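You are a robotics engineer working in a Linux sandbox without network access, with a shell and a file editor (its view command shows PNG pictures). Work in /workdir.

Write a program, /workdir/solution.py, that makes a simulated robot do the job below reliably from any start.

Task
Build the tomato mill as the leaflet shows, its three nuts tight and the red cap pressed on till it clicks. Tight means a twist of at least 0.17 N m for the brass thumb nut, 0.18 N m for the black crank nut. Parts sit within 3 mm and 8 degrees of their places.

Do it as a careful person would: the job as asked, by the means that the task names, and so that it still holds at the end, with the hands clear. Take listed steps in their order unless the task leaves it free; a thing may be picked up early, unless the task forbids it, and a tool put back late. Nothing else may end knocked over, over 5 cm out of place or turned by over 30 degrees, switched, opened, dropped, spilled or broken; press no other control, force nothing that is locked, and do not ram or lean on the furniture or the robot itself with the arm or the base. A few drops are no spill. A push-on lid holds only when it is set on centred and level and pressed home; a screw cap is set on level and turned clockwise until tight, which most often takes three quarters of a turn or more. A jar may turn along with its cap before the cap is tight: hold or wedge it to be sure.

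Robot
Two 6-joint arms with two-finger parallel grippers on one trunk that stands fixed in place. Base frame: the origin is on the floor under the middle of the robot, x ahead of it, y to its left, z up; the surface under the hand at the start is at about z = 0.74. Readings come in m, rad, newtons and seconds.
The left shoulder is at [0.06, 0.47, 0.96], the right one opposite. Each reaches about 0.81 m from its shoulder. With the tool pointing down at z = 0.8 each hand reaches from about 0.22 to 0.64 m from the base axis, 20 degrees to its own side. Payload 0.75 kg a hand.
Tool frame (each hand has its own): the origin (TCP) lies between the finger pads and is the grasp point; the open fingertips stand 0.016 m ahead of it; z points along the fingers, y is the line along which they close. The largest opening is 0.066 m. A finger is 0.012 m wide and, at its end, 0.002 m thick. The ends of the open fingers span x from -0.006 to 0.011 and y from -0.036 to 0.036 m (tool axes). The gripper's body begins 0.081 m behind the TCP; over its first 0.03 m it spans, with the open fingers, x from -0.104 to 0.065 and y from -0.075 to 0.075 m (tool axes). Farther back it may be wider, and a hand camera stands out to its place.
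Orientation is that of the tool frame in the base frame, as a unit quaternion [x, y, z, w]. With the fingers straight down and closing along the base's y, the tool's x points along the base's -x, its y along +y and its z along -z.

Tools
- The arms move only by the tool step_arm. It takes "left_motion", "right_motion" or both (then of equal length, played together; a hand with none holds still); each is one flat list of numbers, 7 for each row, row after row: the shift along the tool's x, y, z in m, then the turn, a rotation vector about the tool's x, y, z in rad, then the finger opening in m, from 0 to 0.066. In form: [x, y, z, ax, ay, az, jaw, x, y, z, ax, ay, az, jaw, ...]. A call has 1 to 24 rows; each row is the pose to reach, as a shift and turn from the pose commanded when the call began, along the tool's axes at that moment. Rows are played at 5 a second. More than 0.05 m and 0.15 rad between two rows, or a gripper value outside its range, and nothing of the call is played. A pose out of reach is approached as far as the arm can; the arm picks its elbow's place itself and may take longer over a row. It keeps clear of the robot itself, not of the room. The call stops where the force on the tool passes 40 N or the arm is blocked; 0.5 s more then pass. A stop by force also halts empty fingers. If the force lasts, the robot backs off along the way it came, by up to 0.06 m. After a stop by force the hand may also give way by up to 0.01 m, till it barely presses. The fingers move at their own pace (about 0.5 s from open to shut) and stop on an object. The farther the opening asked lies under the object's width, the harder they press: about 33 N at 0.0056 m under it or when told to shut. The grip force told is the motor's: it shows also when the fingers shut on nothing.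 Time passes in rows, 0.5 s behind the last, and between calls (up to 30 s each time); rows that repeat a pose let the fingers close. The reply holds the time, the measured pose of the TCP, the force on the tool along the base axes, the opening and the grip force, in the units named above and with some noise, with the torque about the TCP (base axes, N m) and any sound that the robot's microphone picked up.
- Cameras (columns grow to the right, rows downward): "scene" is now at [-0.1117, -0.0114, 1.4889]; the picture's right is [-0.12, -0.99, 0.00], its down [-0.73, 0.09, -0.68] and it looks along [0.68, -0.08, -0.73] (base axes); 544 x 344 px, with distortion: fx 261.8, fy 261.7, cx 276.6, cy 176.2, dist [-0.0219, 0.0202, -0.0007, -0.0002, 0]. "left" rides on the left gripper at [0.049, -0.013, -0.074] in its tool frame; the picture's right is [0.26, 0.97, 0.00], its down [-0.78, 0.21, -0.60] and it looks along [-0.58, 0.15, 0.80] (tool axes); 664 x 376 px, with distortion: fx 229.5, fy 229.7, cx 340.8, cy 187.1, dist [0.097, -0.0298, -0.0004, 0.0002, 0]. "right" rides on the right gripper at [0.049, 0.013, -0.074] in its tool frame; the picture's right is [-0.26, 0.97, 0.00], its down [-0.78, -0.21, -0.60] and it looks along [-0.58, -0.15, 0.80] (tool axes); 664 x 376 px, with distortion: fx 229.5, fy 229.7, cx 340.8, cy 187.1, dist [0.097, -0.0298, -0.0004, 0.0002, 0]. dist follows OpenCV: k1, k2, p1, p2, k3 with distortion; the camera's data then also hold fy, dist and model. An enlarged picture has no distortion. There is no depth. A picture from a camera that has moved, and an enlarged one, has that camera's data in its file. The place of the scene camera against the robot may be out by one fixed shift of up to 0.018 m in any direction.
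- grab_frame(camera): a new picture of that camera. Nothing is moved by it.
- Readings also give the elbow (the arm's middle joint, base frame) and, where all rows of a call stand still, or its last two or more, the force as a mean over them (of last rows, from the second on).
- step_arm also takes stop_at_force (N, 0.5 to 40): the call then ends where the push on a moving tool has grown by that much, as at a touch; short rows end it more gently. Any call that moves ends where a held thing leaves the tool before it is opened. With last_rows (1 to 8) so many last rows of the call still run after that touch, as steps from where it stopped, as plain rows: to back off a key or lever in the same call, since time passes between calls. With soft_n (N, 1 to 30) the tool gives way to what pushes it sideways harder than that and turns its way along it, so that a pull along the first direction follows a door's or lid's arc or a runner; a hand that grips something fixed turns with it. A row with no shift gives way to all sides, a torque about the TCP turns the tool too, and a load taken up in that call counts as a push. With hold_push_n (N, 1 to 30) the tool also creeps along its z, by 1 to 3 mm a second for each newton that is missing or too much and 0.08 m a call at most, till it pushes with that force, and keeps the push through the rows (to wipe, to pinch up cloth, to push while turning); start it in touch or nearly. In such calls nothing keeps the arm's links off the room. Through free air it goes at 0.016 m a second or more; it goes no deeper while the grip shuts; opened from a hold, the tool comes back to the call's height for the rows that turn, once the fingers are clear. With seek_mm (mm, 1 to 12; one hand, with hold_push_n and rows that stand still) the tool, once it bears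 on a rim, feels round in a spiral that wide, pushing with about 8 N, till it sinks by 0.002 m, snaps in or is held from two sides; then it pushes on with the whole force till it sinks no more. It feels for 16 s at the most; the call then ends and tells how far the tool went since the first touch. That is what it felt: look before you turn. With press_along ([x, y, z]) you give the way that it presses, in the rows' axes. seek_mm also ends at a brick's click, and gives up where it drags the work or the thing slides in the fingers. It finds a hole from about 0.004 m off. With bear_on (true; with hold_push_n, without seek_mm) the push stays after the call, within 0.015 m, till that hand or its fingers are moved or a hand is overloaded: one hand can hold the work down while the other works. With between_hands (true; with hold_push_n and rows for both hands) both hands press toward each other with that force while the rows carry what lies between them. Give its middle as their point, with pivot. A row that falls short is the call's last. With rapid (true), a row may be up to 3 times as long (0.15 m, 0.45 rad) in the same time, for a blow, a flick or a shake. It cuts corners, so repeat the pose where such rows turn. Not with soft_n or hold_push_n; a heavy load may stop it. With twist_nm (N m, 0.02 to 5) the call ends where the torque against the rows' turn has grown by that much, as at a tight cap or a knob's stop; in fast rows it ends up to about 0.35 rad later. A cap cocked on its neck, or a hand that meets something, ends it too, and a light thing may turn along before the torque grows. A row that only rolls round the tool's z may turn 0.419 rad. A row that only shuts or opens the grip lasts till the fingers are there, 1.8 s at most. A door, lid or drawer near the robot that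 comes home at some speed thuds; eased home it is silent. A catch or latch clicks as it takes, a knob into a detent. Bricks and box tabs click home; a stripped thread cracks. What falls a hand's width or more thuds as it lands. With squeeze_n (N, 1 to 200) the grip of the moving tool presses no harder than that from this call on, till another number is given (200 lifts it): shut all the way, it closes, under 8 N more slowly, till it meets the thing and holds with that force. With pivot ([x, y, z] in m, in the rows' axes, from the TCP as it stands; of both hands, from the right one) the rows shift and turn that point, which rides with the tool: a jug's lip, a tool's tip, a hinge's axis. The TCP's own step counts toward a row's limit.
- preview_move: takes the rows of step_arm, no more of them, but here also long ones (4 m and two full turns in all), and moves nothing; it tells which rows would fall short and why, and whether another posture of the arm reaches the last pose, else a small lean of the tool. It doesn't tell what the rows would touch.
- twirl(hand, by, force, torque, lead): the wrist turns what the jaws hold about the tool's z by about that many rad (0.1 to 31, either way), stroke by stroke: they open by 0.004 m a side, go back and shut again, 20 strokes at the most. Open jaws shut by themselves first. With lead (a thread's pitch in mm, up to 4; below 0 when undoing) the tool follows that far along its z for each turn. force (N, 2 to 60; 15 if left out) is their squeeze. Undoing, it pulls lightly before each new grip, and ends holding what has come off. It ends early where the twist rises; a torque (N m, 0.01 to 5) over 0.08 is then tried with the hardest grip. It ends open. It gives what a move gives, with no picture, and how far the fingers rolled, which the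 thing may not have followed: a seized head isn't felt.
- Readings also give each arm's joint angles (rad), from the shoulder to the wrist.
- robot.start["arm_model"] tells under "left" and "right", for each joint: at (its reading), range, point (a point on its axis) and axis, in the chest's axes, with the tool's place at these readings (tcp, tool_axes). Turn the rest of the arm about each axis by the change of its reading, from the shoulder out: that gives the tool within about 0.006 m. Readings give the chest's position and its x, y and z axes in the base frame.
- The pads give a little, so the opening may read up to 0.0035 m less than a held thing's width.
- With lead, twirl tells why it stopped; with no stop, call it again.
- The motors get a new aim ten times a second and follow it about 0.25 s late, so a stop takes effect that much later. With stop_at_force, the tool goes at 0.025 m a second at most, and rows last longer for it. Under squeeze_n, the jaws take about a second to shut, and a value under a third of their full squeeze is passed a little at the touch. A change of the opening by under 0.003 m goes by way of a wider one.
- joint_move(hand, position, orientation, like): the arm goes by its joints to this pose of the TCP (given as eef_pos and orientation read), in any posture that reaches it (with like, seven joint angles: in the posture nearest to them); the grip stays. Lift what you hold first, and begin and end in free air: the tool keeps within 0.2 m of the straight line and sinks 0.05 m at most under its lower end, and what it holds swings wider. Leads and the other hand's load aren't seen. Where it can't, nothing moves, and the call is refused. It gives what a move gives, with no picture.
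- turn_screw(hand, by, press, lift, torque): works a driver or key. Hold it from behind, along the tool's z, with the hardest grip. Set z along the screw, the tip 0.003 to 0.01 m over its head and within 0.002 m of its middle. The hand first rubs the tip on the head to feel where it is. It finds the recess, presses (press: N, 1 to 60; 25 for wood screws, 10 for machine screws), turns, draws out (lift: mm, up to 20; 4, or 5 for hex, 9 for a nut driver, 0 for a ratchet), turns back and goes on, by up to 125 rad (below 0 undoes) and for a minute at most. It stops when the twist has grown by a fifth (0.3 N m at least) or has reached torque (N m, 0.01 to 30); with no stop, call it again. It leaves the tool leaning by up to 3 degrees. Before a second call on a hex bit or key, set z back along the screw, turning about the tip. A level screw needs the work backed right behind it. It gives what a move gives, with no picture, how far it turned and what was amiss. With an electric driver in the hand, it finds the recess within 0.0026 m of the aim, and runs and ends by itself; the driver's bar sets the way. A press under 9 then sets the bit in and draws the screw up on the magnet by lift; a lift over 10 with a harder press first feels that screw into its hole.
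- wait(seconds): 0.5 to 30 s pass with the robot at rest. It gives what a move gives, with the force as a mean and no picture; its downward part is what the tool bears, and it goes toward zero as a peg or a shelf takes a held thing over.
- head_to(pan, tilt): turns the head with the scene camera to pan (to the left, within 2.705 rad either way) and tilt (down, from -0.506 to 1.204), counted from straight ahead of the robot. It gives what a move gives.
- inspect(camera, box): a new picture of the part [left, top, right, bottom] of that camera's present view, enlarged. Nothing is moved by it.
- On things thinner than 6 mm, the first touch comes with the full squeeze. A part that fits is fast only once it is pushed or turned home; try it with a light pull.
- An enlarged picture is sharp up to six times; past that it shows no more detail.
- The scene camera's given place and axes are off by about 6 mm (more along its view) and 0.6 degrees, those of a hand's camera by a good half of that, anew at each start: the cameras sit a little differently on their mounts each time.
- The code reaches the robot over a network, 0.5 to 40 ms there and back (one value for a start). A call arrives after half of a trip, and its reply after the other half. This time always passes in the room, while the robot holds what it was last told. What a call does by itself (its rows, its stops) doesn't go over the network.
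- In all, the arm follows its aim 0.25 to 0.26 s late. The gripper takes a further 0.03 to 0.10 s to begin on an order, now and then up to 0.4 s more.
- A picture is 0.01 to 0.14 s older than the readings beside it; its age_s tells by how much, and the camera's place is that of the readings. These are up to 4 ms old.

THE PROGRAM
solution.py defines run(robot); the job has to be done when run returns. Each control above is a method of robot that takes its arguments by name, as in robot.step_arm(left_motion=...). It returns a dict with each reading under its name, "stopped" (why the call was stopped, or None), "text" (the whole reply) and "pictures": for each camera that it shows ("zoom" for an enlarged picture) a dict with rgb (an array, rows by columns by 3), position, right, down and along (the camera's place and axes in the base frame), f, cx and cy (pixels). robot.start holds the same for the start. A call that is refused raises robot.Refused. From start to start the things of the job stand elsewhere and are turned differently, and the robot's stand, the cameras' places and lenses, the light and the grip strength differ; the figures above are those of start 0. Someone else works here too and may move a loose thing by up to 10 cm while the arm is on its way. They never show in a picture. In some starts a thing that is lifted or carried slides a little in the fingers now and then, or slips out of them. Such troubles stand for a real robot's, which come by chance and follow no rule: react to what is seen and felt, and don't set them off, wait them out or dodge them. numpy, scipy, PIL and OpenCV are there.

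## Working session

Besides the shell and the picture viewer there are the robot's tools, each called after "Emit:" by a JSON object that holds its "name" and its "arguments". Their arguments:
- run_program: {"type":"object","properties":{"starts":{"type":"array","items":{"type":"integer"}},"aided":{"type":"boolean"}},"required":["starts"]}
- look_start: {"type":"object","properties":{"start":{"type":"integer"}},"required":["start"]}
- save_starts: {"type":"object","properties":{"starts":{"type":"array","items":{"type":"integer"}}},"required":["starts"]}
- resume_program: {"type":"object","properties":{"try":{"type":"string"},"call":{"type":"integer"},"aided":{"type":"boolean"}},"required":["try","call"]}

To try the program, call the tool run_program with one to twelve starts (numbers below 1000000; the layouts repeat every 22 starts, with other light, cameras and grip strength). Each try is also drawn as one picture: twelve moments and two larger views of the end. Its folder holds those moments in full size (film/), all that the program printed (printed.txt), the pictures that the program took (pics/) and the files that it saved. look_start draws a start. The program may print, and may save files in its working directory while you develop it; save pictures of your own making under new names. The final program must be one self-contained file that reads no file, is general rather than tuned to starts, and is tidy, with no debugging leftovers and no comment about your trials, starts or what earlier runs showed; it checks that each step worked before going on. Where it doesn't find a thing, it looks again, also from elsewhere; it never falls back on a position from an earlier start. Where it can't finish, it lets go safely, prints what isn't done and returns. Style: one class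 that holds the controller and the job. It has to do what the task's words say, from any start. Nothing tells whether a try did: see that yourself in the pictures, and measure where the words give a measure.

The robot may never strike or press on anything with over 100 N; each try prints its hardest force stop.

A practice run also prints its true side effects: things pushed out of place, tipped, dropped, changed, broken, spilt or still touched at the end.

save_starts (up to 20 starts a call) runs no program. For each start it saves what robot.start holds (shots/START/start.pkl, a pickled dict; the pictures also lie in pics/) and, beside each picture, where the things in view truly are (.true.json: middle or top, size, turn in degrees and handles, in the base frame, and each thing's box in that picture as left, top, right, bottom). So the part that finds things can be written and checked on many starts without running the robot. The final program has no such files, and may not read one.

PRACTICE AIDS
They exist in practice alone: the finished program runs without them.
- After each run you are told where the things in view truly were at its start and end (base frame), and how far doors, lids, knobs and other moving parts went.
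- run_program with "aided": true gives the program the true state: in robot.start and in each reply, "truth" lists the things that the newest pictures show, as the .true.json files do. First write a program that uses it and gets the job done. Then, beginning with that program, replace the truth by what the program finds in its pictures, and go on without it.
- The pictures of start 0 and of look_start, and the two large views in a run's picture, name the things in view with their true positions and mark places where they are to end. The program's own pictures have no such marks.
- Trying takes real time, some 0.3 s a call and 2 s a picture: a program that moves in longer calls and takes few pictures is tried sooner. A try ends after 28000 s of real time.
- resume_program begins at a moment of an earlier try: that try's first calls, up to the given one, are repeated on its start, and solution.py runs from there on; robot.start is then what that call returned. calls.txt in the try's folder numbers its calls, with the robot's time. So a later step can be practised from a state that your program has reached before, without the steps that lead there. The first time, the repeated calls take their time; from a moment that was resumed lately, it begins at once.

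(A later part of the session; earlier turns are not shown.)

```bash
cd /workdir; cat src/i_plan.py
```

```text
    # ------------------------------------------------------------ planning

    def balls(self, hand, q, opening, load=None):
        """Balls (x, y, z, radius) that cover an arm from the elbow on, and a load given in the tool's frame."""
        finger = FINGER_BALLS + [0, opening / 2, 0, 0]
        balls = np.vstack([finger, finger * [1, -1, 1, 1], BODY_BALLS] + [load] * (load is not None))
        elbow, wrist = chain(hand, q)[2][2:4]
        return np.vstack([np.c_[apply(self.tool(hand, q), balls[:, :3]), balls[:, 3]],
                          np.c_[np.linspace(wrist, elbow, 7), np.full(7, 0.045)]])

    def obstacles(self, without=None, site=None):
        """Kind and pose of all parts but one; with a site, as they will be when that one's turn comes."""
        poses = {part.name: part.pose for part in self.parts.values() if part is not without and part.pose is not None}
        if site is not None:
            names = list(PARTS)
            poses.update({name: site @ shift(built_place(name)) for name in names[:names.index(without.name)]
                          if not self.parts[name].mounted})
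        return [(PARTS[name], T) for name, T in poses.items()]

    def clearance(self, hand, path, opening, obstacles, load=None, other=None):
        """For each posture of a path, the gap between the arm and the room, the obstacles and other balls."""
        balls = np.array([self.balls(hand, q, opening, load) for q in path])
        P, r = balls[..., :3].reshape(-1, 3), balls[..., 3].ravel()
        gap = np.min([distance(shape, P) for shape in self.furniture] + [P[:, 2] - TABLE], axis=0) - r
        for kind, T in obstacles:
            near = norm(P - middle_of(kind, T)) - r < girth(kind) + 0.04
            if near.any():
                gap[near] = np.minimum(gap[near], distance(SHAPES[kind], apply(inv(T), P[near])) - r[near])
        near = np.zeros(len(P), bool) if other is None else norm(P - other[-10, :3]) < 0.3
        if near.any():
            gap[near] = np.minimum(gap[near], (norm(P[near, None] - other[:, :3]) - other[:, 3]).min(axis=1) - r[near])
        return (gap * nimbleness(r)).reshape(len(path), -1).min(axis=1)

    def route(self, hand, goal):
        """The corners of a clear way through joint space from where the arm is to the goal."""
        arm = self.arms[hand]
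        load, other = None, self.balls(OTHER[hand], self.arms[OTHER[hand]].q, self.arms[OTHER[hand]].opening)
        if arm.held:
            load = part_balls(arm.held.shape)
            load[:, :3] = apply(arm.held.in_hand, load[:, :3])

        def raised(q, k):
            return q + k * (RAISED - q) * [0, 1, 1, 1, 1, 0]

        random = np.random.default_rng(0)
        options = [[]] + [[raised(arm.q, a), raised(goal, b)] for a, b in product((0.3, 0.6, 1.0), repeat=2)]
        options += [[raised(q, random.uniform(0, 1)) + random.normal(0, [0.15, 0.15, 0.15, 0.2, 0.3, 0.6])
                     for q in (arm.q, goal)] for _ in range(40)]
        best = np.inf, None
        for count, vias in enumerate(options):
            if best[0] < 0.2 + 0.03 * count:
                break
            corners = [arm.q] + [np.clip(q, JOINT_LOW, JOINT_HIGH) for q in vias] + [goal]
            path = [arm.q] + self.in_steps(hand, corners, 0.018)
            gaps = self.clearance(hand, path, arm.opening, self.obstacles(arm.held), load, other)
            steps = np.arange(len(path))
            wanted = np.minimum(0.03, np.minimum(gaps[0] + 0.003 * steps, gaps[-1] + 0.003 * steps[::-1]))
            cost = 0.003 * len(path) + np.sum((np.maximum(wanted - gaps, 0) / 0.012) ** 2)
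            if cost < best[0] and np.all(gaps > np.minimum(wanted, 0.012) - 0.006):
                best = cost, corners
        if best[1] is None:
            raise Trouble('the %s arm finds no clear way' % hand)
        return best[1]

    def ease(self, hand, places, ways, height):
        """Postures and their cost for each place of a part and each of the grasps ways.

        The hand has to come from the stand-off and to hold the part at the given height above its place."""
        T = places[..., None, :, :] @ np.array([grasp.pose for grasp in ways])
        T = np.stack([T, backed(T), shift(height * Z) @ T], axis=-3)
        offsets, flex, base, tip, _ = np.split(self.arms[hand].error, ERROR_GROUPS)
        paths = inverse(hand, shift(-base) @ T @ shift(-tip)) - offsets - flex * joint_loads(hand, RAISED)
        return paths, posture_cost(paths).max(axis=-1)

    def crowding(self, hand, path, opening, obstacles, kind, T):
        """The cost of the room that a hand lacks along a path that begins at a part with the pose T."""
        gap = self.clearance(hand, path[:1], opening, [(kind, T)] * bool(kind) + obstacles)[0]
        if gap > 0.003:
            gap = min(gap, self.clearance(hand, path[1:], opening, obstacles).min())
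        return np.interp(gap, (0.003, 0.005, 0.007, 0.015), (12, 8, 1, 0)) if gap > 0.003 else np.inf

    def best_place(self, hand, grasp, kind, places, paths, costs, obstacles):
        """The cost and the pose of that one of a part's like poses at which a grasp works best."""
        least, place = np.inf, None
        for i in np.argsort(costs):
            if costs[i] < least - 0.1:
                cost = costs[i] + self.crowding(hand, paths[i], grasp.opening, obstacles, kind, places[i])
                least, place = (cost, places[i]) if cost < least else (least, place)
        return least, place

    def fitters(self, part):
        """The hands that may mount a part: one of them has to hold the crank against the black nut."""
        return [self.worker] if part.kind == 'black' else list(SIDE)

    def transfer(self, part, source, targets, ways, obstacles, final=False):
        """The best way for one hand to carry a part to one of some places, on the table or finally in the mill.

        None if there is no way; else its turn leads from the first of the targets to the part's new pose."""
        sources = source @ spins(KINDS[part.kind].turn)
        ends, options, best = (sources[sources[:, 2, :3] @ source[2, :3] > 0.8], targets), [], None
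        for hand in (self.fitters(part) if final else SIDE) if ways else ():
            eased = (self.ease(hand, ends[0], ways, LIFT),
                     self.ease(hand, ends[1], ways, SEATS[part.name].clear * MM if final else LIFT))
            options += [(grasp.cost + sum(cost[:, i].min() for _, cost in eased), hand, grasp,
                         [(paths[:, i], cost[:, i]) for paths, cost in eased]) for i, grasp in enumerate(ways)]
        for hope, hand, grasp, eased in sorted(options, key=lambda option: option[0]):
            if hope >= (best.cost - 0.2 if best else np.inf):
                break
            second, end = self.best_place(hand, grasp, part.kind, ends[1], *eased[1], obstacles)
            if end is not None:
                first, start = self.best_place(hand, grasp, part.kind, ends[0], *eased[0], obstacles)
                if grasp.cost + first + second < (best.cost if best else np.inf):
                    best = Transfer(grasp.cost + first + second, hand,
                                    grasp._replace(pose=inv(source) @ start @ grasp.pose),
                                    inv(targets[0]) @ end @ inv(start) @ source)
        return best

    def gap_to(self, part, a, b):
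        """How far a part's footprint lies from the stretches between the points a and b."""
        points = np.linspace(*spine(part.kind, part.pose), 7)
        return np.min([gap_to_line(p, a, b) for p in points], axis=0) - KINDS[part.kind].half_width

    def stand_sweep(self, goals):
        """The stand's spine at some moments of its way to one or many goals."""
        now = self.parts['stand'].pose
        return [spine('stand', now + t * (goals - now)) for t in np.linspace(0, 1, 5)]

    def in_the_way(self, part, goals):
        """Whether a part lies where the stand has to pass, or too near its goal to be taken from there."""
        sweep = self.stand_sweep(goals)
        gaps = [self.gap_to(part, a, b) - KINDS['stand'].half_width for a, b in sweep]
        moves = norm(sweep[0][0] - sweep[-1][0]) + norm(sweep[0][1] - sweep[-1][1]) > 0.012
        return moves & (np.min(gaps, axis=0) < 0.012)

    def choose_site(self):
        """The pose for the stand, within the arms' reach from above, that takes the least work to get to."""
        now = self.parts['stand'].pose
        sites = np.array([shift([x, y, 0]) @ now @ spin(a) for x in np.arange(-26, 9) * 0.01
                          for y in np.arange(-30, 31) * 0.01 for a in np.arange(-10, 11) * 0.1])
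        sites = sites[(workability(sites) > 0.016) & (np.min(spine('stand', sites), axis=0)[:, 0] > 0.27)]
        work = sum(norm((sites - now) @ [s * STUD * MM, 0, 0, 1]) for s in (1, -1)) / 0.1
        moves = {}
        for part, name in product(self.loose(), SEATS):
            if name == part.name or part.kind == PARTS[name] == 'brass':
                gain = HAND * np.sin(min(0.6, max(grasp.tilt for grasp in grasps(part.kind) if grasp.final)))
                need = []
                for hand in SIDE:
                    serves = norm((sites @ np.r_[built_place(name), 1] - np.r_[shoulder(hand), 1])[:, :2]) < 0.54 + gain
                    far = norm((part.pose[:3, 3] - shoulder(hand))[:2])
                    need.append(np.where(serves, (far > 0.575 + gain) + 2.5 * (far > 0.72), 9))
                moves[part.name, name] = np.maximum(np.min(need, axis=0), self.in_the_way(part, sites))
        first, second = (name for name in SEATS if PARTS[name] == 'brass')
        work += sum(count for (name, _), count in moves.items() if PARTS[name] != 'brass')
        work += np.minimum(*(moves.get((first, a), 0) + moves.get((second, b), 0)
                             for a, b in ((first, second), (second, first))))
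        return sites[work.argmin()]

    def mounting(self, part, source, site):
        """The best way to mount a part from a pose on the table, once its turn has come; or None."""
        goal = self.seat(part) if self.parts[SEATS[part.name].support].mounted else site @ shift(built_place(part.name))
        ways = [grasp for grasp in grasps(part.kind) if grasp.final]
        return self.transfer(part, source, goal @ spins(KINDS[part.kind].turn), ways, self.obstacles(part, site), True)

    def free_spots(self, part):
        """Places on the table that have room for a part, however it is turned, and the room to spare."""
        radius = KINDS[part.kind].radius + KINDS[part.kind].middle
        spots = np.array([shift([x, y, TABLE]) for x in np.arange(0.215 + radius, 0.62, 0.025)
                          for y in np.arange(-0.6, 0.57, 0.025)])
        room = np.min([distance(shape, spots[:, :3, 3] + 0.01 * Z) for shape in self.furniture]
                      + [gap_to_line(spots[:, :2, 3], *spine(other.kind, other.pose)) - KINDS[other.kind].half_width
                         for other in self.lying() if other is not part], axis=0) - radius
        return spots[room > 0.012], room[room > 0.012]

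    def choose_rest(self, hand):
        """A place on the table, best the one it came from, where a part can be set down as it is held."""
        part = self.arms[hand].held
        lying = pose(part.source[:3, :3], rest_of(part.kind, part.source)[:3, 3])
        places = np.vstack([part.source[None], *(self.free_spots(part)[0][:, None] @ spins(np.pi / 4) @ lying)])
        places = places[places[:, 2, 3] < TABLE + lying[2, 3] + 0.005]
        grasp = Grasp(inv(part.in_hand), 0, self.arms[hand].opening + 0.012, 0, False, 0)
        paths, costs = self.ease(hand, shift(0.005 * Z) @ places, [grasp], LIFT)
        costs = costs[:, 0] + 10 * norm((places - part.source)[:, :2, 3])
        place = self.best_place(hand, grasp, None, places, paths[:, 0], costs, self.obstacles(part))[1]
        if place is None:
            raise Trouble('there is no place to put the %s down' % part.name)
        return place

    def choose_spot(self, part, site):
        """A move to a free place on the table, from which the part can be mounted or at least passed on."""
        kind, seat = KINDS[part.kind], SEATS[part.name]
        radius, (spots, room) = kind.radius + kind.middle, self.free_spots(part)
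        new = np.min([norm(spots[:, :2, 3] - p[:2]) for p in [part.pose[:3, 3]] + part.visited], axis=0) > 0.037
        spots, room = spots[new], room[new]
        swept = np.min([gap_to_line(spots[:, :2, 3], a, b) for a, b in self.stand_sweep(site)], axis=0)
        swept = swept < KINDS['stand'].half_width + radius + 0.02
        ways, seats = grasps(part.kind), site @ shift(built_place(part.name)) @ spins(kind.turn)
        now, later = self.obstacles(part), self.obstacles(part, site)
        give, take, detour = [], [], []
        for hand in SIDE:
            there = self.ease(hand, spots[:, None] @ spins(np.pi / 4), ways, LIFT)[1].min(axis=1)
            there += [grasp.cost for grasp in ways]
            give.append((there + self.ease(hand, part.pose @ spins(kind.turn), ways, LIFT)[1].min(axis=0)).min(axis=1))
            paths, costs = self.ease(hand, seats, ways, seat.clear * MM)
            mount = [self.best_place(hand, grasp, part.kind, seats, paths[:, i], costs[:, i], later)[0]
                     if grasp.final and hand in self.fitters(part) else np.inf for i, grasp in enumerate(ways)]
            take.append((there + mount).min(axis=1) + np.where(swept, np.inf, 0))
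            detour.append(10 + min(mount) + np.minimum(3 * there.min(axis=1), 10)
                          + 10 * norm(spots[:, :2, 3] - shoulder(hand)[:2]))
        detour = np.min(detour, axis=0)
        extra = 2 * np.maximum(0, 1 - room / 0.04) + 2 * norm(spots[:, :2, 3] - part.pose[:2, 3])
        hope = np.min(give, axis=0) + np.minimum(np.min(take, axis=0), detour) + extra
        best, tried = (np.inf, None, None), []
        for i in np.argsort(hope):
            if hope[i] + 0.3 * len(tried) >= best[0] or len(tried) == 30:
                break
            if all(norm(spots[i, :3, 3] - other) > 0.03 for other in tried):
                tried.append(spots[i, :3, 3])
                first = self.transfer(part, part.pose, spots[i] @ spins(0), ways, now)
                if first:
                    second = not swept[i] and self.mounting(part, spots[i] @ first.turn, site)
                    cost = first.cost + (second.cost if second else detour[i]) + extra[i]
                    best = (cost, first, spots[i] @ first.turn) if cost < best[0] else best
        return best

    def choose_turn(self, part):
        """A move that stands a fallen part up, or readies it for the next quarter turn, or frees it; and its goal."""
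        obstacles, (spots, room) = self.obstacles(part), self.free_spots(part)
        rest, (upright, side) = rest_of(part.kind, part.pose), rests(part.kind)[:2]
        awkward = [np.abs(norm(spots[:, :2, 3] - shoulder(hand)[:2]) - 0.42) - 2 * np.minimum(room, 0.07)
                   + 0.2 * norm(spots[:, :2, 3] - part.pose[:2, 3]) + 0.2 * np.abs(spots[:, 1, 3])
                   + 5 * np.maximum(0.33 - spots[:, 0, 3], 0) for hand in SIDE]
        places = np.vstack(spots[np.argsort(awkward, axis=1)[:, :21:5].ravel(), None] @ spins(np.pi / 4))
        steps = [(side, upright), (rest, side)] if rest[2, 2] < -0.99 else [(upright, None), (rest, upright)]
        for goal, then in steps + [(rest, None)]:
            targets = places[::8 if goal[2, 2] < -0.99 else 1] @ goal
            if then is not None:
                ways = turning_grasps(part.kind, goal, then)
                later = [self.transfer(part, T, T @ inv(goal) @ spins(np.pi / 6) @ then, ways, obstacles) for T in targets]
                targets = targets[[plan is not None and plan.cost < 8 for plan in later]]
            plan = len(targets) and self.transfer(part, part.pose, targets, turning_grasps(part.kind, rest, goal), obstacles)
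            if plan:
                return plan, targets[0] @ plan.turn
        raise Hopeless('there is no way to stand the %s up again' % part.name)

    def choose_drag(self, site):
        """The best next pull on one of the stand's posts toward a site: hand, grasp and the shift."""
        stand, best = self.parts['stand'], (np.inf, None)
        for s in (1, -1):
            post = shift([s * STUD * MM, 0, 0])
            left = ((site - stand.pose) @ post)[:3, 3]
            by = left * min(1.0, 0.1 / (norm(left) + 1e-9))
            ways = [Grasp(post @ pinch((0, 0, height), azimuth, tilt, depth=10), 0.0148, 0.036, tilt, False,
                          (height - 45) / 50 + (tilt - 0.75) ** 2)
                    for height in (50, 75) for azimuth in np.arange(24) * np.pi / 12 for tilt in (0.65, 0.8, 0.95)]
            places = np.array([shift(t * by) @ stand.pose for t in (0, 0.33, 0.67, 1.1)])
            for hand in SIDE:
                paths, costs = self.ease(hand, places, ways, 0)
                costs = costs.max(axis=0) + [grasp.cost for grasp in ways] - 8 * norm(left) / max(
                    norm((site - stand.pose) @ [k * STUD * MM, 0, 0, 1]) for k in (1, -1))
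                for i in np.argsort(costs):
                    if costs[i] < best[0]:
                        cost = costs[i] + self.crowding(hand, np.vstack(paths[:, i, :2]), ways[i].opening,
                                                        self.obstacles(stand), 'stand', stand.pose)
                        best = (cost, (hand, ways[i], by)) if cost < best[0] else best
        if best[1] is None:
            raise Trouble('no hand can pull the stand')
        return best[1]

    def choose_slide(self, part, by):
        """Where shut fingertips best bear on the bridge to slide it: the cost, the hand and a grasp just over it."""
        ways = [Grasp(pinch((along, 0, 13), azimuth, tilt, depth=0, floor=13), 0, 0, tilt, False, abs(along) / 15)
                for along, azimuth, tilt in product((0, -30, 30, -55, 55), np.arange(24) * np.pi / 12, TILTS[1:8])]
        best = np.inf, None, None
        for hand in SIDE:
            paths, costs = self.ease(hand, np.array([part.pose, shift(by) @ part.pose]), ways, 0)
            for i in np.flatnonzero(costs.max(axis=0) < 8):
                # The robot holds its hand back from the deck.
                balls = self.balls(hand, paths[0, i, 0], 0)
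                cost = ways[i].cost + costs[:, i].max() + 500 * max(0.026 - min(distance(DECK, balls[:, :3]) - balls[:, 3]), 0)
                if cost < best[0]:
                    cost += self.crowding(hand, np.vstack(paths[:, i, :2]), 0, self.obstacles(part), None, None)
                    best = (cost, hand, ways[i]) if cost < best[0] else best
        return best

    def swept(self, hand, q):
        """An arm's balls for each of the rolls through which it can turn a nut."""
        return np.array([self.balls(hand, np.r_[q[:5], SIDE[hand] * roll], NUT_OPENING) for roll in ROLLS])

    def choose_hold(self, worker, q):
        """A grasp on the crank's pin for the other hand, and the rolls that it leaves to the worker at q."""
        hand, crank, swept = OTHER[worker], self.parts['crank'], self.swept(worker, q)
        ways = [Grasp(pinch((PIN, 0, 28), azimuth, tilt, depth=10) @ spin(flip), 0.0089, 0.028, tilt, False, 0)
                for azimuth, tilt, flip in product(np.arange(36) * np.pi / 18, np.arange(0.8, 1.6, 0.12), (0, np.pi))]
        paths, costs = self.ease(hand, crank.pose, ways, 0)
        best = np.inf, None
        for i in np.argsort(costs):
            if costs[i] + 3 >= best[0]:
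                break
            balls = np.vstack([self.balls(hand, posture, ways[i].opening) for posture in paths[i, :2]])
            gaps = (norm(swept[:, :, None, :3] - balls[:, :3]) - swept[..., 3:] - balls[:, 3]).min(axis=(1, 2))
            blocked = np.r_[-1, np.flatnonzero(gaps < 0.014), len(ROLLS)]
            k = np.diff(blocked).argmax()
            free = ROLLS[blocked[k] + 1:blocked[k + 1]]
            if len(free) > 5:
                cost = costs[i] + 16 / np.ptp(free) + self.crowding(
                    hand, paths[i, :2], ways[i].opening, self.obstacles(crank), 'crank', crank.pose)
                best = (cost, (ways[i], free[[0, -1]])) if cost < best[0] else best
        return best[1]

    def choose_lookout(self, hand, part, focus, least_dip):
        """A posture from which a free hand's camera sees a part from the side."""
        worker, sight = OTHER[hand], unit(np.array([-0.42, -0.11 * SIDE[hand], 0.9]))
        aimed = pose(rot(unit(np.cross(sight, Z)) * angle(sight, Z))) @ shift(-self.arms[hand].mount[:3, 3])
        ways = list(product(np.arange(24) * np.pi / 12, least_dip + 0.15 * np.arange(3), (0.25, 0.3, 0.35, 0.42)))
        eyes = np.array([shift(focus) @ pose(rot_z(bearing) @ rot_y(np.pi / 2 + dip)) @ shift(-far * Z)
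                         for bearing, dip, far in ways])
        postures = inverse(hand, eyes[:, None] @ spins(np.pi / 6) @ aimed)
        costs = posture_cost(postures) + np.array([[3 * dip + 10 * far] for _, dip, far in ways])
        other = self.balls(worker, self.arms[worker].q, OPEN)
        if part.kind == 'brass' and part.hand:
            other = np.vstack([*self.swept(worker, self.arms[worker].q)[::2, 2 * len(FINGER_BALLS):], other])
        best = np.inf, self.arms[hand].q
        for i in np.argsort(costs.min(axis=1)):
            q, cost = postures[i, costs[i].argmin()], costs[i].min()
            if cost < best[0] and self.clearance(hand, [q], OPEN, self.obstacles(), other=other)[0] > 0.05:
                view = self.placed(SimpleNamespace(camera=worker, arms={worker: (self.arms[worker].q, self.arms[worker].opening)},
                                                   f=400, centre=np.zeros(2), size=np.zeros(2)))
                view.eye = eyes[i]
                shown, whole = (len(outline(view, [(part.shape, part.pose)], screens, margin=-2000)[0])
                                for screens in (self.screens_for(view, part), []))
                cost += 6 * (1 - shown / max(whole, 1))
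                best = (cost, q) if cost < best[0] else best
        return best[1]
```

```bash
cd /workdir; cat src/k_hands.py
```

```text
    # ------------------------------------------------------------ taking and placing

    def take_hold(self, part, hand, grasp):
        """Closes a hand on a part, looking at it on the way."""
        arm = self.arms[hand]
        self.set_jaw(hand, grasp.opening)
        self.travel(hand, backed(part.pose @ grasp.pose))
        expected = part.pose
        if not self.observe(self.close_up(hand, part, 0.025), part, [0] + [TABLE_SLIP] * (not part.mounted)):
            raise Astray(part, 'is not where it was')
        if norm(twist(expected, part.pose)[:3]) > 0.008:
            raise Trouble('the %s lies a little elsewhere' % part.name)
        self.observe_all(self.snap(hand))
        self.glide(hand, backed(part.pose @ grasp.pose, 0.02))
        if not self.look_at(hand, part):
            raise Astray(part, 'is not where it was')
        self.settle(hand, backed(part.pose @ grasp.pose, 0.012), 4)
        self.glide(hand, part.pose @ grasp.pose, 0.004)
        self.settle(hand, part.pose @ grasp.pose, 2.5)
        self.set_jaw(hand, 0)
        if not grasp.width - 0.005 < arm.opening < grasp.width + 0.004:
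            raise Astray(part, 'is not between the fingers')

    def pick(self, part, hand, grasp):
        """Takes a part and lifts it."""
        arm = self.arms[hand]
        self.park(OTHER[hand])
        self.take_hold(part, hand, grasp)
        # Closing centres the part between the pads and turns a flat one along them.
        part.source, lift = part.pose, SEATS[part.name].clear * MM if part.mounted else LIFT
        seen, planned = inv(self.tool(hand)) @ part.pose, inv(grasp.pose)
        move = twist(planned @ shift(apply(grasp.pose, PADS)), seen @ shift(apply(grasp.pose, PADS)))
        part.hand, part.in_hand, part.mounted = hand, nudged(planned, move * [1, 0, 1, 0, 1, 0], PADS), False
        arm.held = part
        self.forget(part.slot, HELD_DOUBTS[0])
        if part.kind == 'hopper':
            # Its own hand's camera sees the round rim alone, not how far round the tabs are.
            axis = part.in_hand[:3, 2]
            turn = np.radians(3) * np.r_[np.cross(axis, PADS - part.in_hand[:3, 3]), axis]
            self.covariance[part.slot, part.slot] += np.outer(turn, turn)
        self.glide(hand, shift(lift * Z) @ self.tool(hand), 0.006)
        self.look_at_held(hand)

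    def haul(self, hand, by):
        """Slides what the hand has hold of over the table, bearing some of its weight; gives the way it has come."""
        arm, start, width = self.arms[hand], self.tool(hand), self.arms[hand].opening
        come, pull = np.zeros(3), 4.0
        for _ in range(30):
            way = unit(by - come)
            q = self.joints(hand, shift(come + 0.008 * way) @ start)
            if q is None or (by - come) @ unit(by) < 0.005 or pull > 24 or arm.opening < width - 0.003:
                break
            aim = self.aim_for(hand, q, np.sign(q - arm.q), pull * way + min(6 + 0.5 * pull, 14) * Z)
            aim[0] = np.clip(aim[0], arm.q[0] - WAIST_LEAD, arm.q[0] + WAIST_LEAD)
            self.lead(hand, list(np.linspace(arm.aim, aim, 3)[1:]))
            last, come = come, (self.tool(hand) - start)[:3, 3] * [1, 1, 0]
            pull += np.interp((come - last) @ way, (0.003, 0.008, 0.02), (2, 0, -2))
        self.relax(hand)
        return (self.tool(hand) - start)[:3, 3] * [1, 1, 0]

    def let_go(self, hand, opening):
        arm = self.arms[hand]
        arm.held.hand, arm.held = None, None
        self.set_jaw(hand, opening)

    def withdraw(self, hand):
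        self.glide(hand, backed(self.tool(hand)), 0.007)

    def look_at_held(self, hand):
        """Measures how the part sits in the fingers; gives the picture."""
        part = self.arms[hand].held
        picture = self.close_up(hand, part)
        if not self.observe(picture, part, HELD_DOUBTS):
            raise Trouble('the %s does not show in the fingers' % part.name)
        return picture

    def holding(self, hand, T):
        """The tool's pose that gives its part the pose T."""
        return T @ inv(self.arms[hand].held.in_hand)

    def put_down(self, hand, target, opening):
        """Sets the held part down on the table."""
        part = self.arms[hand].held
        self.travel(hand, self.holding(hand, shift(LIFT * Z) @ target))
        self.look_at_held(hand)
        self.glide(hand, self.holding(hand, shift(0.003 * Z) @ target), 0.006)
        self.glide(hand, self.holding(hand, shift(-0.0025 * Z) @ target), 0.002, free=False)
        self.let_go(hand, opening)
        self.lay(part, part.pose, 2)
        self.withdraw(hand)
        if not self.look_at(hand, part):
            raise Astray(part, 'did not stay where it was put')

    def seat(self, part):
        """The pose in which a part belongs in the mill."""
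        seat = SEATS[part.name]
        support = self.parts[seat.support].pose
        if seat.support == 'crank':
            return support @ shift(np.array(seat.place) * MM)
        yaw, along = heading(support[:3, 0]), heading(self.parts['stand'].pose[:3, 0])
        yaw = {'rotor': along, 'crank': along + wrap(yaw - along, np.pi / 2)}.get(part.kind, yaw)
        return pose(rot_z(yaw), support[:3, 3] + rot_z(yaw) @ np.array(seat.place) * MM)

    def look_at_seat(self, hand):
        """Measures the held part and the mill beneath it from both hands, and a large part from the head too."""
        part = self.arms[hand].held
        self.observe_mill(self.look_at_held(hand))
        for camera in ['scene'] * (KINDS[part.kind].radius > 0.05) + [OTHER[hand]]:
            picture = self.close_up(camera, part, 0.02)
            self.observe_mill(picture)
            # The tip of the rotor's shaft, which is all that shows of it in the hopper, tells nothing of its tilt.
            sunk = part.kind == 'rotor' and self.height(part) < 0.05
            self.observe(picture, part, [0] if sunk else [0, HELD_DOUBTS[1]])

    def height(self, part):
        """How far the highest of a part's mating points is above its place."""
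        points = np.array(SEATS[part.name].points) * MM
        return (apply(part.pose, points) - points)[:, 2].max() - self.seat(part)[2, 3]

    def mating(self, part):
        """A held part's mating points in the tool's frame."""
        return apply(part.in_hand, np.array(SEATS[part.name].points) * MM)

    def offset(self, hand, goal):
        """How far the worst of the held part's mating points lies to the side of its way in."""
        points = self.mating(self.arms[hand].held)
        return norm((apply(goal(0), points) - apply(self.tool(hand), points))[:, :2]).max()

    def approach(self, hand, turn):
        """Carries the held part over the mill and posts the other hand's camera; gives its goal by height."""
        part, other, stand = self.arms[hand].held, OTHER[hand], self.parts['stand']

        def goal(height, aside=np.zeros(3), yaw=0.0):
            return self.holding(hand, shift(aside) @ self.seat(part) @ turn @ spin(yaw) @ shift(height * Z))

        seat, kind = SEATS[part.name], KINDS[part.kind]
        self.travel(hand, goal(seat.clear * MM))
        outcomes = [self.observe_mill(self.head_view())]
        focus = apply(self.seat(part), ((seat.entry + seat.points[0][2] / 2) * MM + kind.height / 2 - 0.02) * Z)
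        self.post_camera(other, part, focus, 0.5 if kind.radius > 0.05 else 0.3)
        outcomes.append(self.observe_mill(self.snap(other, apply(stand.pose, 0.11 * Z), 0.13)))
        outcomes.append(self.observe_mill(self.snap(hand)))
        if not any(any(outcome.values()) for outcome in outcomes):
            raise Astray(stand, 'is not where it was')
        self.look_at_seat(hand)
        return goal

    def hover(self, hand, goal):
        """Brings the held part just over its seat, looks once more, and sets the shoulder going downward."""
        arm = self.arms[hand]
        height = (SEATS[arm.held.name].entry + 7) * MM
        self.glide(hand, goal(height), 0.005)
        self.look_at_seat(hand)
        self.settle(hand, goal(height), 2.5, self.mating(arm.held))
        level = (arm.held.pose - self.seat(arm.held))[2, 3]
        slack = (self.aim_for(hand, arm.q, SHOULDER) - arm.aim) @ SHOULDER
        for step in max(slack, 0.004), 0.004:
            self.steer(hand, [goal(level)], self.mating(arm.held), step * SHOULDER, True)

    def feel_round(self, hand, goal, radius):
        """Lets the held part circle and turn a little on what it bears on."""
        part = self.arms[hand].held
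        level, turn = (part.pose - self.seat(part))[2, 3], {'hopper': 6, 'bridge': 6, 'crank': 30}.get(part.kind, 0)
        sizes = radius * np.r_[np.linspace(0.3, 1, 12), 1, 1, 1, 0.7, 0.3, 0]
        self.steer(hand, [goal(level, size * rot_z(0.85 * i)[0], turn * size * np.sin(1.3 * i))
                          for i, size in enumerate(sizes)], self.mating(part))

    def sink(self, hand, goal):
        """Lowers the held part till it bears, and feels round as long as that is short of its place."""
        arm = self.arms[hand]
        part, seat, free = arm.held, SEATS[arm.held.name], arm.force[2]
        aimed, felt_at, felt, waited = (part.pose - self.seat(part))[2, 3], np.inf, 0, 0
        while True:
            level, points = (part.pose - self.seat(part))[2, 3], self.mating(part)
            bearing = arm.force[2] - free > TOUCH and level - aimed > 0.003 or level - aimed > LEAD
            felt = felt if felt_at - level < 0.0015 else 0
            if level < -0.003 or bearing and (level < seat.floor * MM or felt == 3):
                return
            if bearing:
                felt_at, felt = level, felt + 1
                self.feel_round(hand, goal, (1.1 + felt) * MM)
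                continue
            wait = -0.5 < level / MM - seat.entry < 3.5 and self.offset(hand, goal) > 0.6 * MM and waited < 5
            J = jacobian(hand, arm.q + arm.error[:6])
            if level / MM > seat.entry - 3:
                # The shoulder alone lowers the part almost straight, whenever it breaks free.
                drop = 0 if wait else 1.5 * MM
                step = SHOULDER * -drop / (lever(self.tool(hand)[:3, 3], part.pose[:3, 3]) @ J)[2, 1]
            else:
                drop = 3 * MM if level / MM > seat.floor + 2 else 2 * MM
                step = np.linalg.solve(J, -drop * np.eye(6)[2])
            aimed, waited = aimed - drop, waited + wait
            self.steer(hand, [goal(level)], points, step, level / MM > seat.entry + 0.5)

    def insert(self, hand, goal):
        """Lowers the held part into its place, till the cameras see it there."""
        part = self.arms[hand].held
        seat = SEATS[part.name]
        for tries in range(4):
            self.hover(hand, goal)
            for _ in range(2):
                self.sink(hand, goal)
                self.jostle()
                self.look_at_seat(hand)
                height, aside = self.height(part) / MM, self.offset(hand, goal) / MM
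                if height < seat.floor + 0.5 and aside < seat.aside + 0.4 * tries:
                    return
                self.relax(hand)
                if height > seat.entry - 3 or aside > min(seat.aside, 3):
                    break
            self.glide(hand, shift(max(seat.entry + 3 - height, 0) * MM * Z) @ self.tool(hand), 0.005)
        raise Trouble('the %s does not go into its place' % part.name)

    def centre_rotor(self, hand, goal):
        """Draws the sieve by the rotor in it onto the mill's axis, where the bridge's hole will be."""
        stand, hopper, sieve, rotor = (self.parts[name] for name in ('stand', 'hopper', 'sieve', 'rotor'))
        self.relax(hand)
        self.glide(hand, shift(2.5 * MM * Z) @ self.tool(hand), 0.002)
        self.look_at_seat(hand)
        aside = ((stand.pose + hopper.pose) / 2 - sieve.pose)[:3, 3] * [1, 1, 0]
        self.settle(hand, goal(1.5 * MM, aside), 1.6, apply(rotor.in_hand, np.outer([0.01, 0.07], Z)))
        self.move_group([sieve], np.r_[(rotor.pose - sieve.pose)[:2, 3], 0, 0, 0, 0], spread(0.5, 0.5, 0, 0, 0, 0))

    def release(self, hand, opening, height=0.0):
        """Lets go of a part that has gone into its place, or onto its thread at some height."""
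        part = self.arms[hand].held
        self.relax(hand)
        self.let_go(hand, opening)
        seat = self.seat(part)
        part.pose, part.mounted = seat @ shift(height * Z) @ spin(heading(part.pose[:3, 0]) - heading(seat[:3, 0])), True
        self.tie(part, self.parts[SEATS[part.name].support], SEAT_DOUBT + spread(2, 2, 0, 0, 0, 0) * (part.kind == 'bowl'))

    def sits(self, part):
        """Whether the cameras show a part in its place."""
        views = [self.close_up(camera, part, 0.02) for camera in ('scene', *SIDE)]
        seen = [self.observe_mill(picture)[part.name] for picture in views]
        if seen.count(True) <= seen.count(False):
            if not any([self.observe(picture, part, [0, LOOSE_DOUBT]) for picture in views]):
                raise Astray(part, 'does not show in its place')
        seat, place = SEATS[part.name], self.seat(part)
        points = np.array(seat.points) * MM
        aside = min(norm((apply(part.pose, points) - apply(place @ turn, points))[:, :2]).max() for turn in spins(np.pi))
        return aside < min(seat.aside + 0.8, 5) * MM and self.height(part) < 0.003 and angle(part.pose[:3, 2], Z) < 0.12

    def over_nut(self, hand, part):
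        """The tool's pose round a nut, pointing straight down and rolled as it is."""
        R = self.tool(hand)[:3, :3]
        return pose(rot(np.cross(R[:, 2], -Z)) @ R, part.pose[:3, 3] + NUT_GRASP * Z)

    def start_nut(self, hand, rolls):
        """Gives the held nut its first turn under a light push and lets go of it on its thread."""
        part = self.arms[hand].held
        self.roll(hand, rolls[1], 0, twist_nm=0.15)
        self.jostle()
        self.look_at_seat(hand)
        if self.height(part) > SEATS[part.name].floor * MM:
            raise Trouble('the %s does not take its thread' % part.name)
        self.release(hand, NUT_OPENING, self.height(part))

    def tighten(self, hand, limit):
        """Turns a nut in small steps, till it bears the twist wanted or the fingers begin to roll off it.

        Gives the greatest twist that it has borne."""
        arm = self.arms[hand]
        roll, borne = SIDE[hand] * arm.aim[5] + 0.1, 0.0
        self.roll(hand, roll, NUT_OPENING)
        friction = arm.twist
        self.roll(hand, roll, 0)
        start, width = self.tool(hand), arm.opening
        for roll in np.arange(roll + 0.12, limit + 0.12, 0.12)[:16]:
            self.unhindered(hand, self.roll(hand, roll, 0))
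            borne = max(borne, arm.twist - friction)
            if borne > TIGHT or norm((self.tool(hand) - start)[:2, 3]) > 0.003 or arm.opening < width - 0.0015:
                break
        return borne

    def still_rotor(self, hand):
        """Leads the rotor by the black nut to the middle of its play in the crank, and presses it down to stay there."""
        roll = SIDE[hand] * self.arms[hand].aim[5]
        self.roll(hand, roll - 2.5 * CRANK_PLAY, 0, 0.2)
        self.roll(hand, roll - 1.7 * CRANK_PLAY, 0)
        self.push_down(hand, self.arms[hand].q, 18)

    def screw(self, part, hand, rolls):
        """Runs a nut down its thread in strokes between two rolls, and tightens it."""
        arm, snug, borne = self.arms[hand], self.height(part) < 0, [0.0]
        for _ in range(int(80 / np.ptp(rolls)) + 8):
            stilled = part.kind == 'black' and not snug and self.height(part) < 3 * MM
            self.roll(hand, rolls[0] + 2.5 * CRANK_PLAY * stilled, NUT_OPENING)
            if not self.observe(self.close_up(hand, part), part, THREAD_DOUBTS):
                raise Astray(part, 'does not show on its thread')
            self.settle(hand, self.over_nut(hand, part), 2.5)
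            start = SIDE[hand] * arm.q[5]
            if snug:
                borne.append(self.tighten(hand, rolls[1]))
                snug = borne[-1] > 0.07
            else:
                if stilled:
                    self.still_rotor(hand)
                pace = 0.41 if self.height(part) > 1.8 * MM else 0.2
                snug = bool(self.roll(hand, rolls[1], 0, pace, twist_nm=0.08)['stopped'])
                if snug or stilled:
                    self.relax(hand)
            part.pose = shift(-Z * PITCH * (SIDE[hand] * arm.q[5] - start) / (2 * np.pi)) @ part.pose
            # Fingers that roll off early still prove the twist, if they have reached it twice.
            if borne[-1] > TIGHT or sorted(borne)[-2:][0] > np.interp(len(borne), (4, 9), (0.21, 0.185)):
                self.set_jaw(hand, NUT_OPENING)
                self.jostle()
                return
        raise Trouble('the %s does not get tight' % part.name)

    def press(self, hand):
        """Pushes the held cap down harder and harder till it snaps on."""
        arm = self.arms[hand]
        q, free = arm.q, arm.force[2]
        for push in range(6, 45, 3):
            if self.sound == 'snap' or arm.force[2] - free > 25:
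                break
            self.push_down(hand, q, push)
        self.jostle()
        if self.sound != 'snap':
            raise Trouble('the cap does not click')
```

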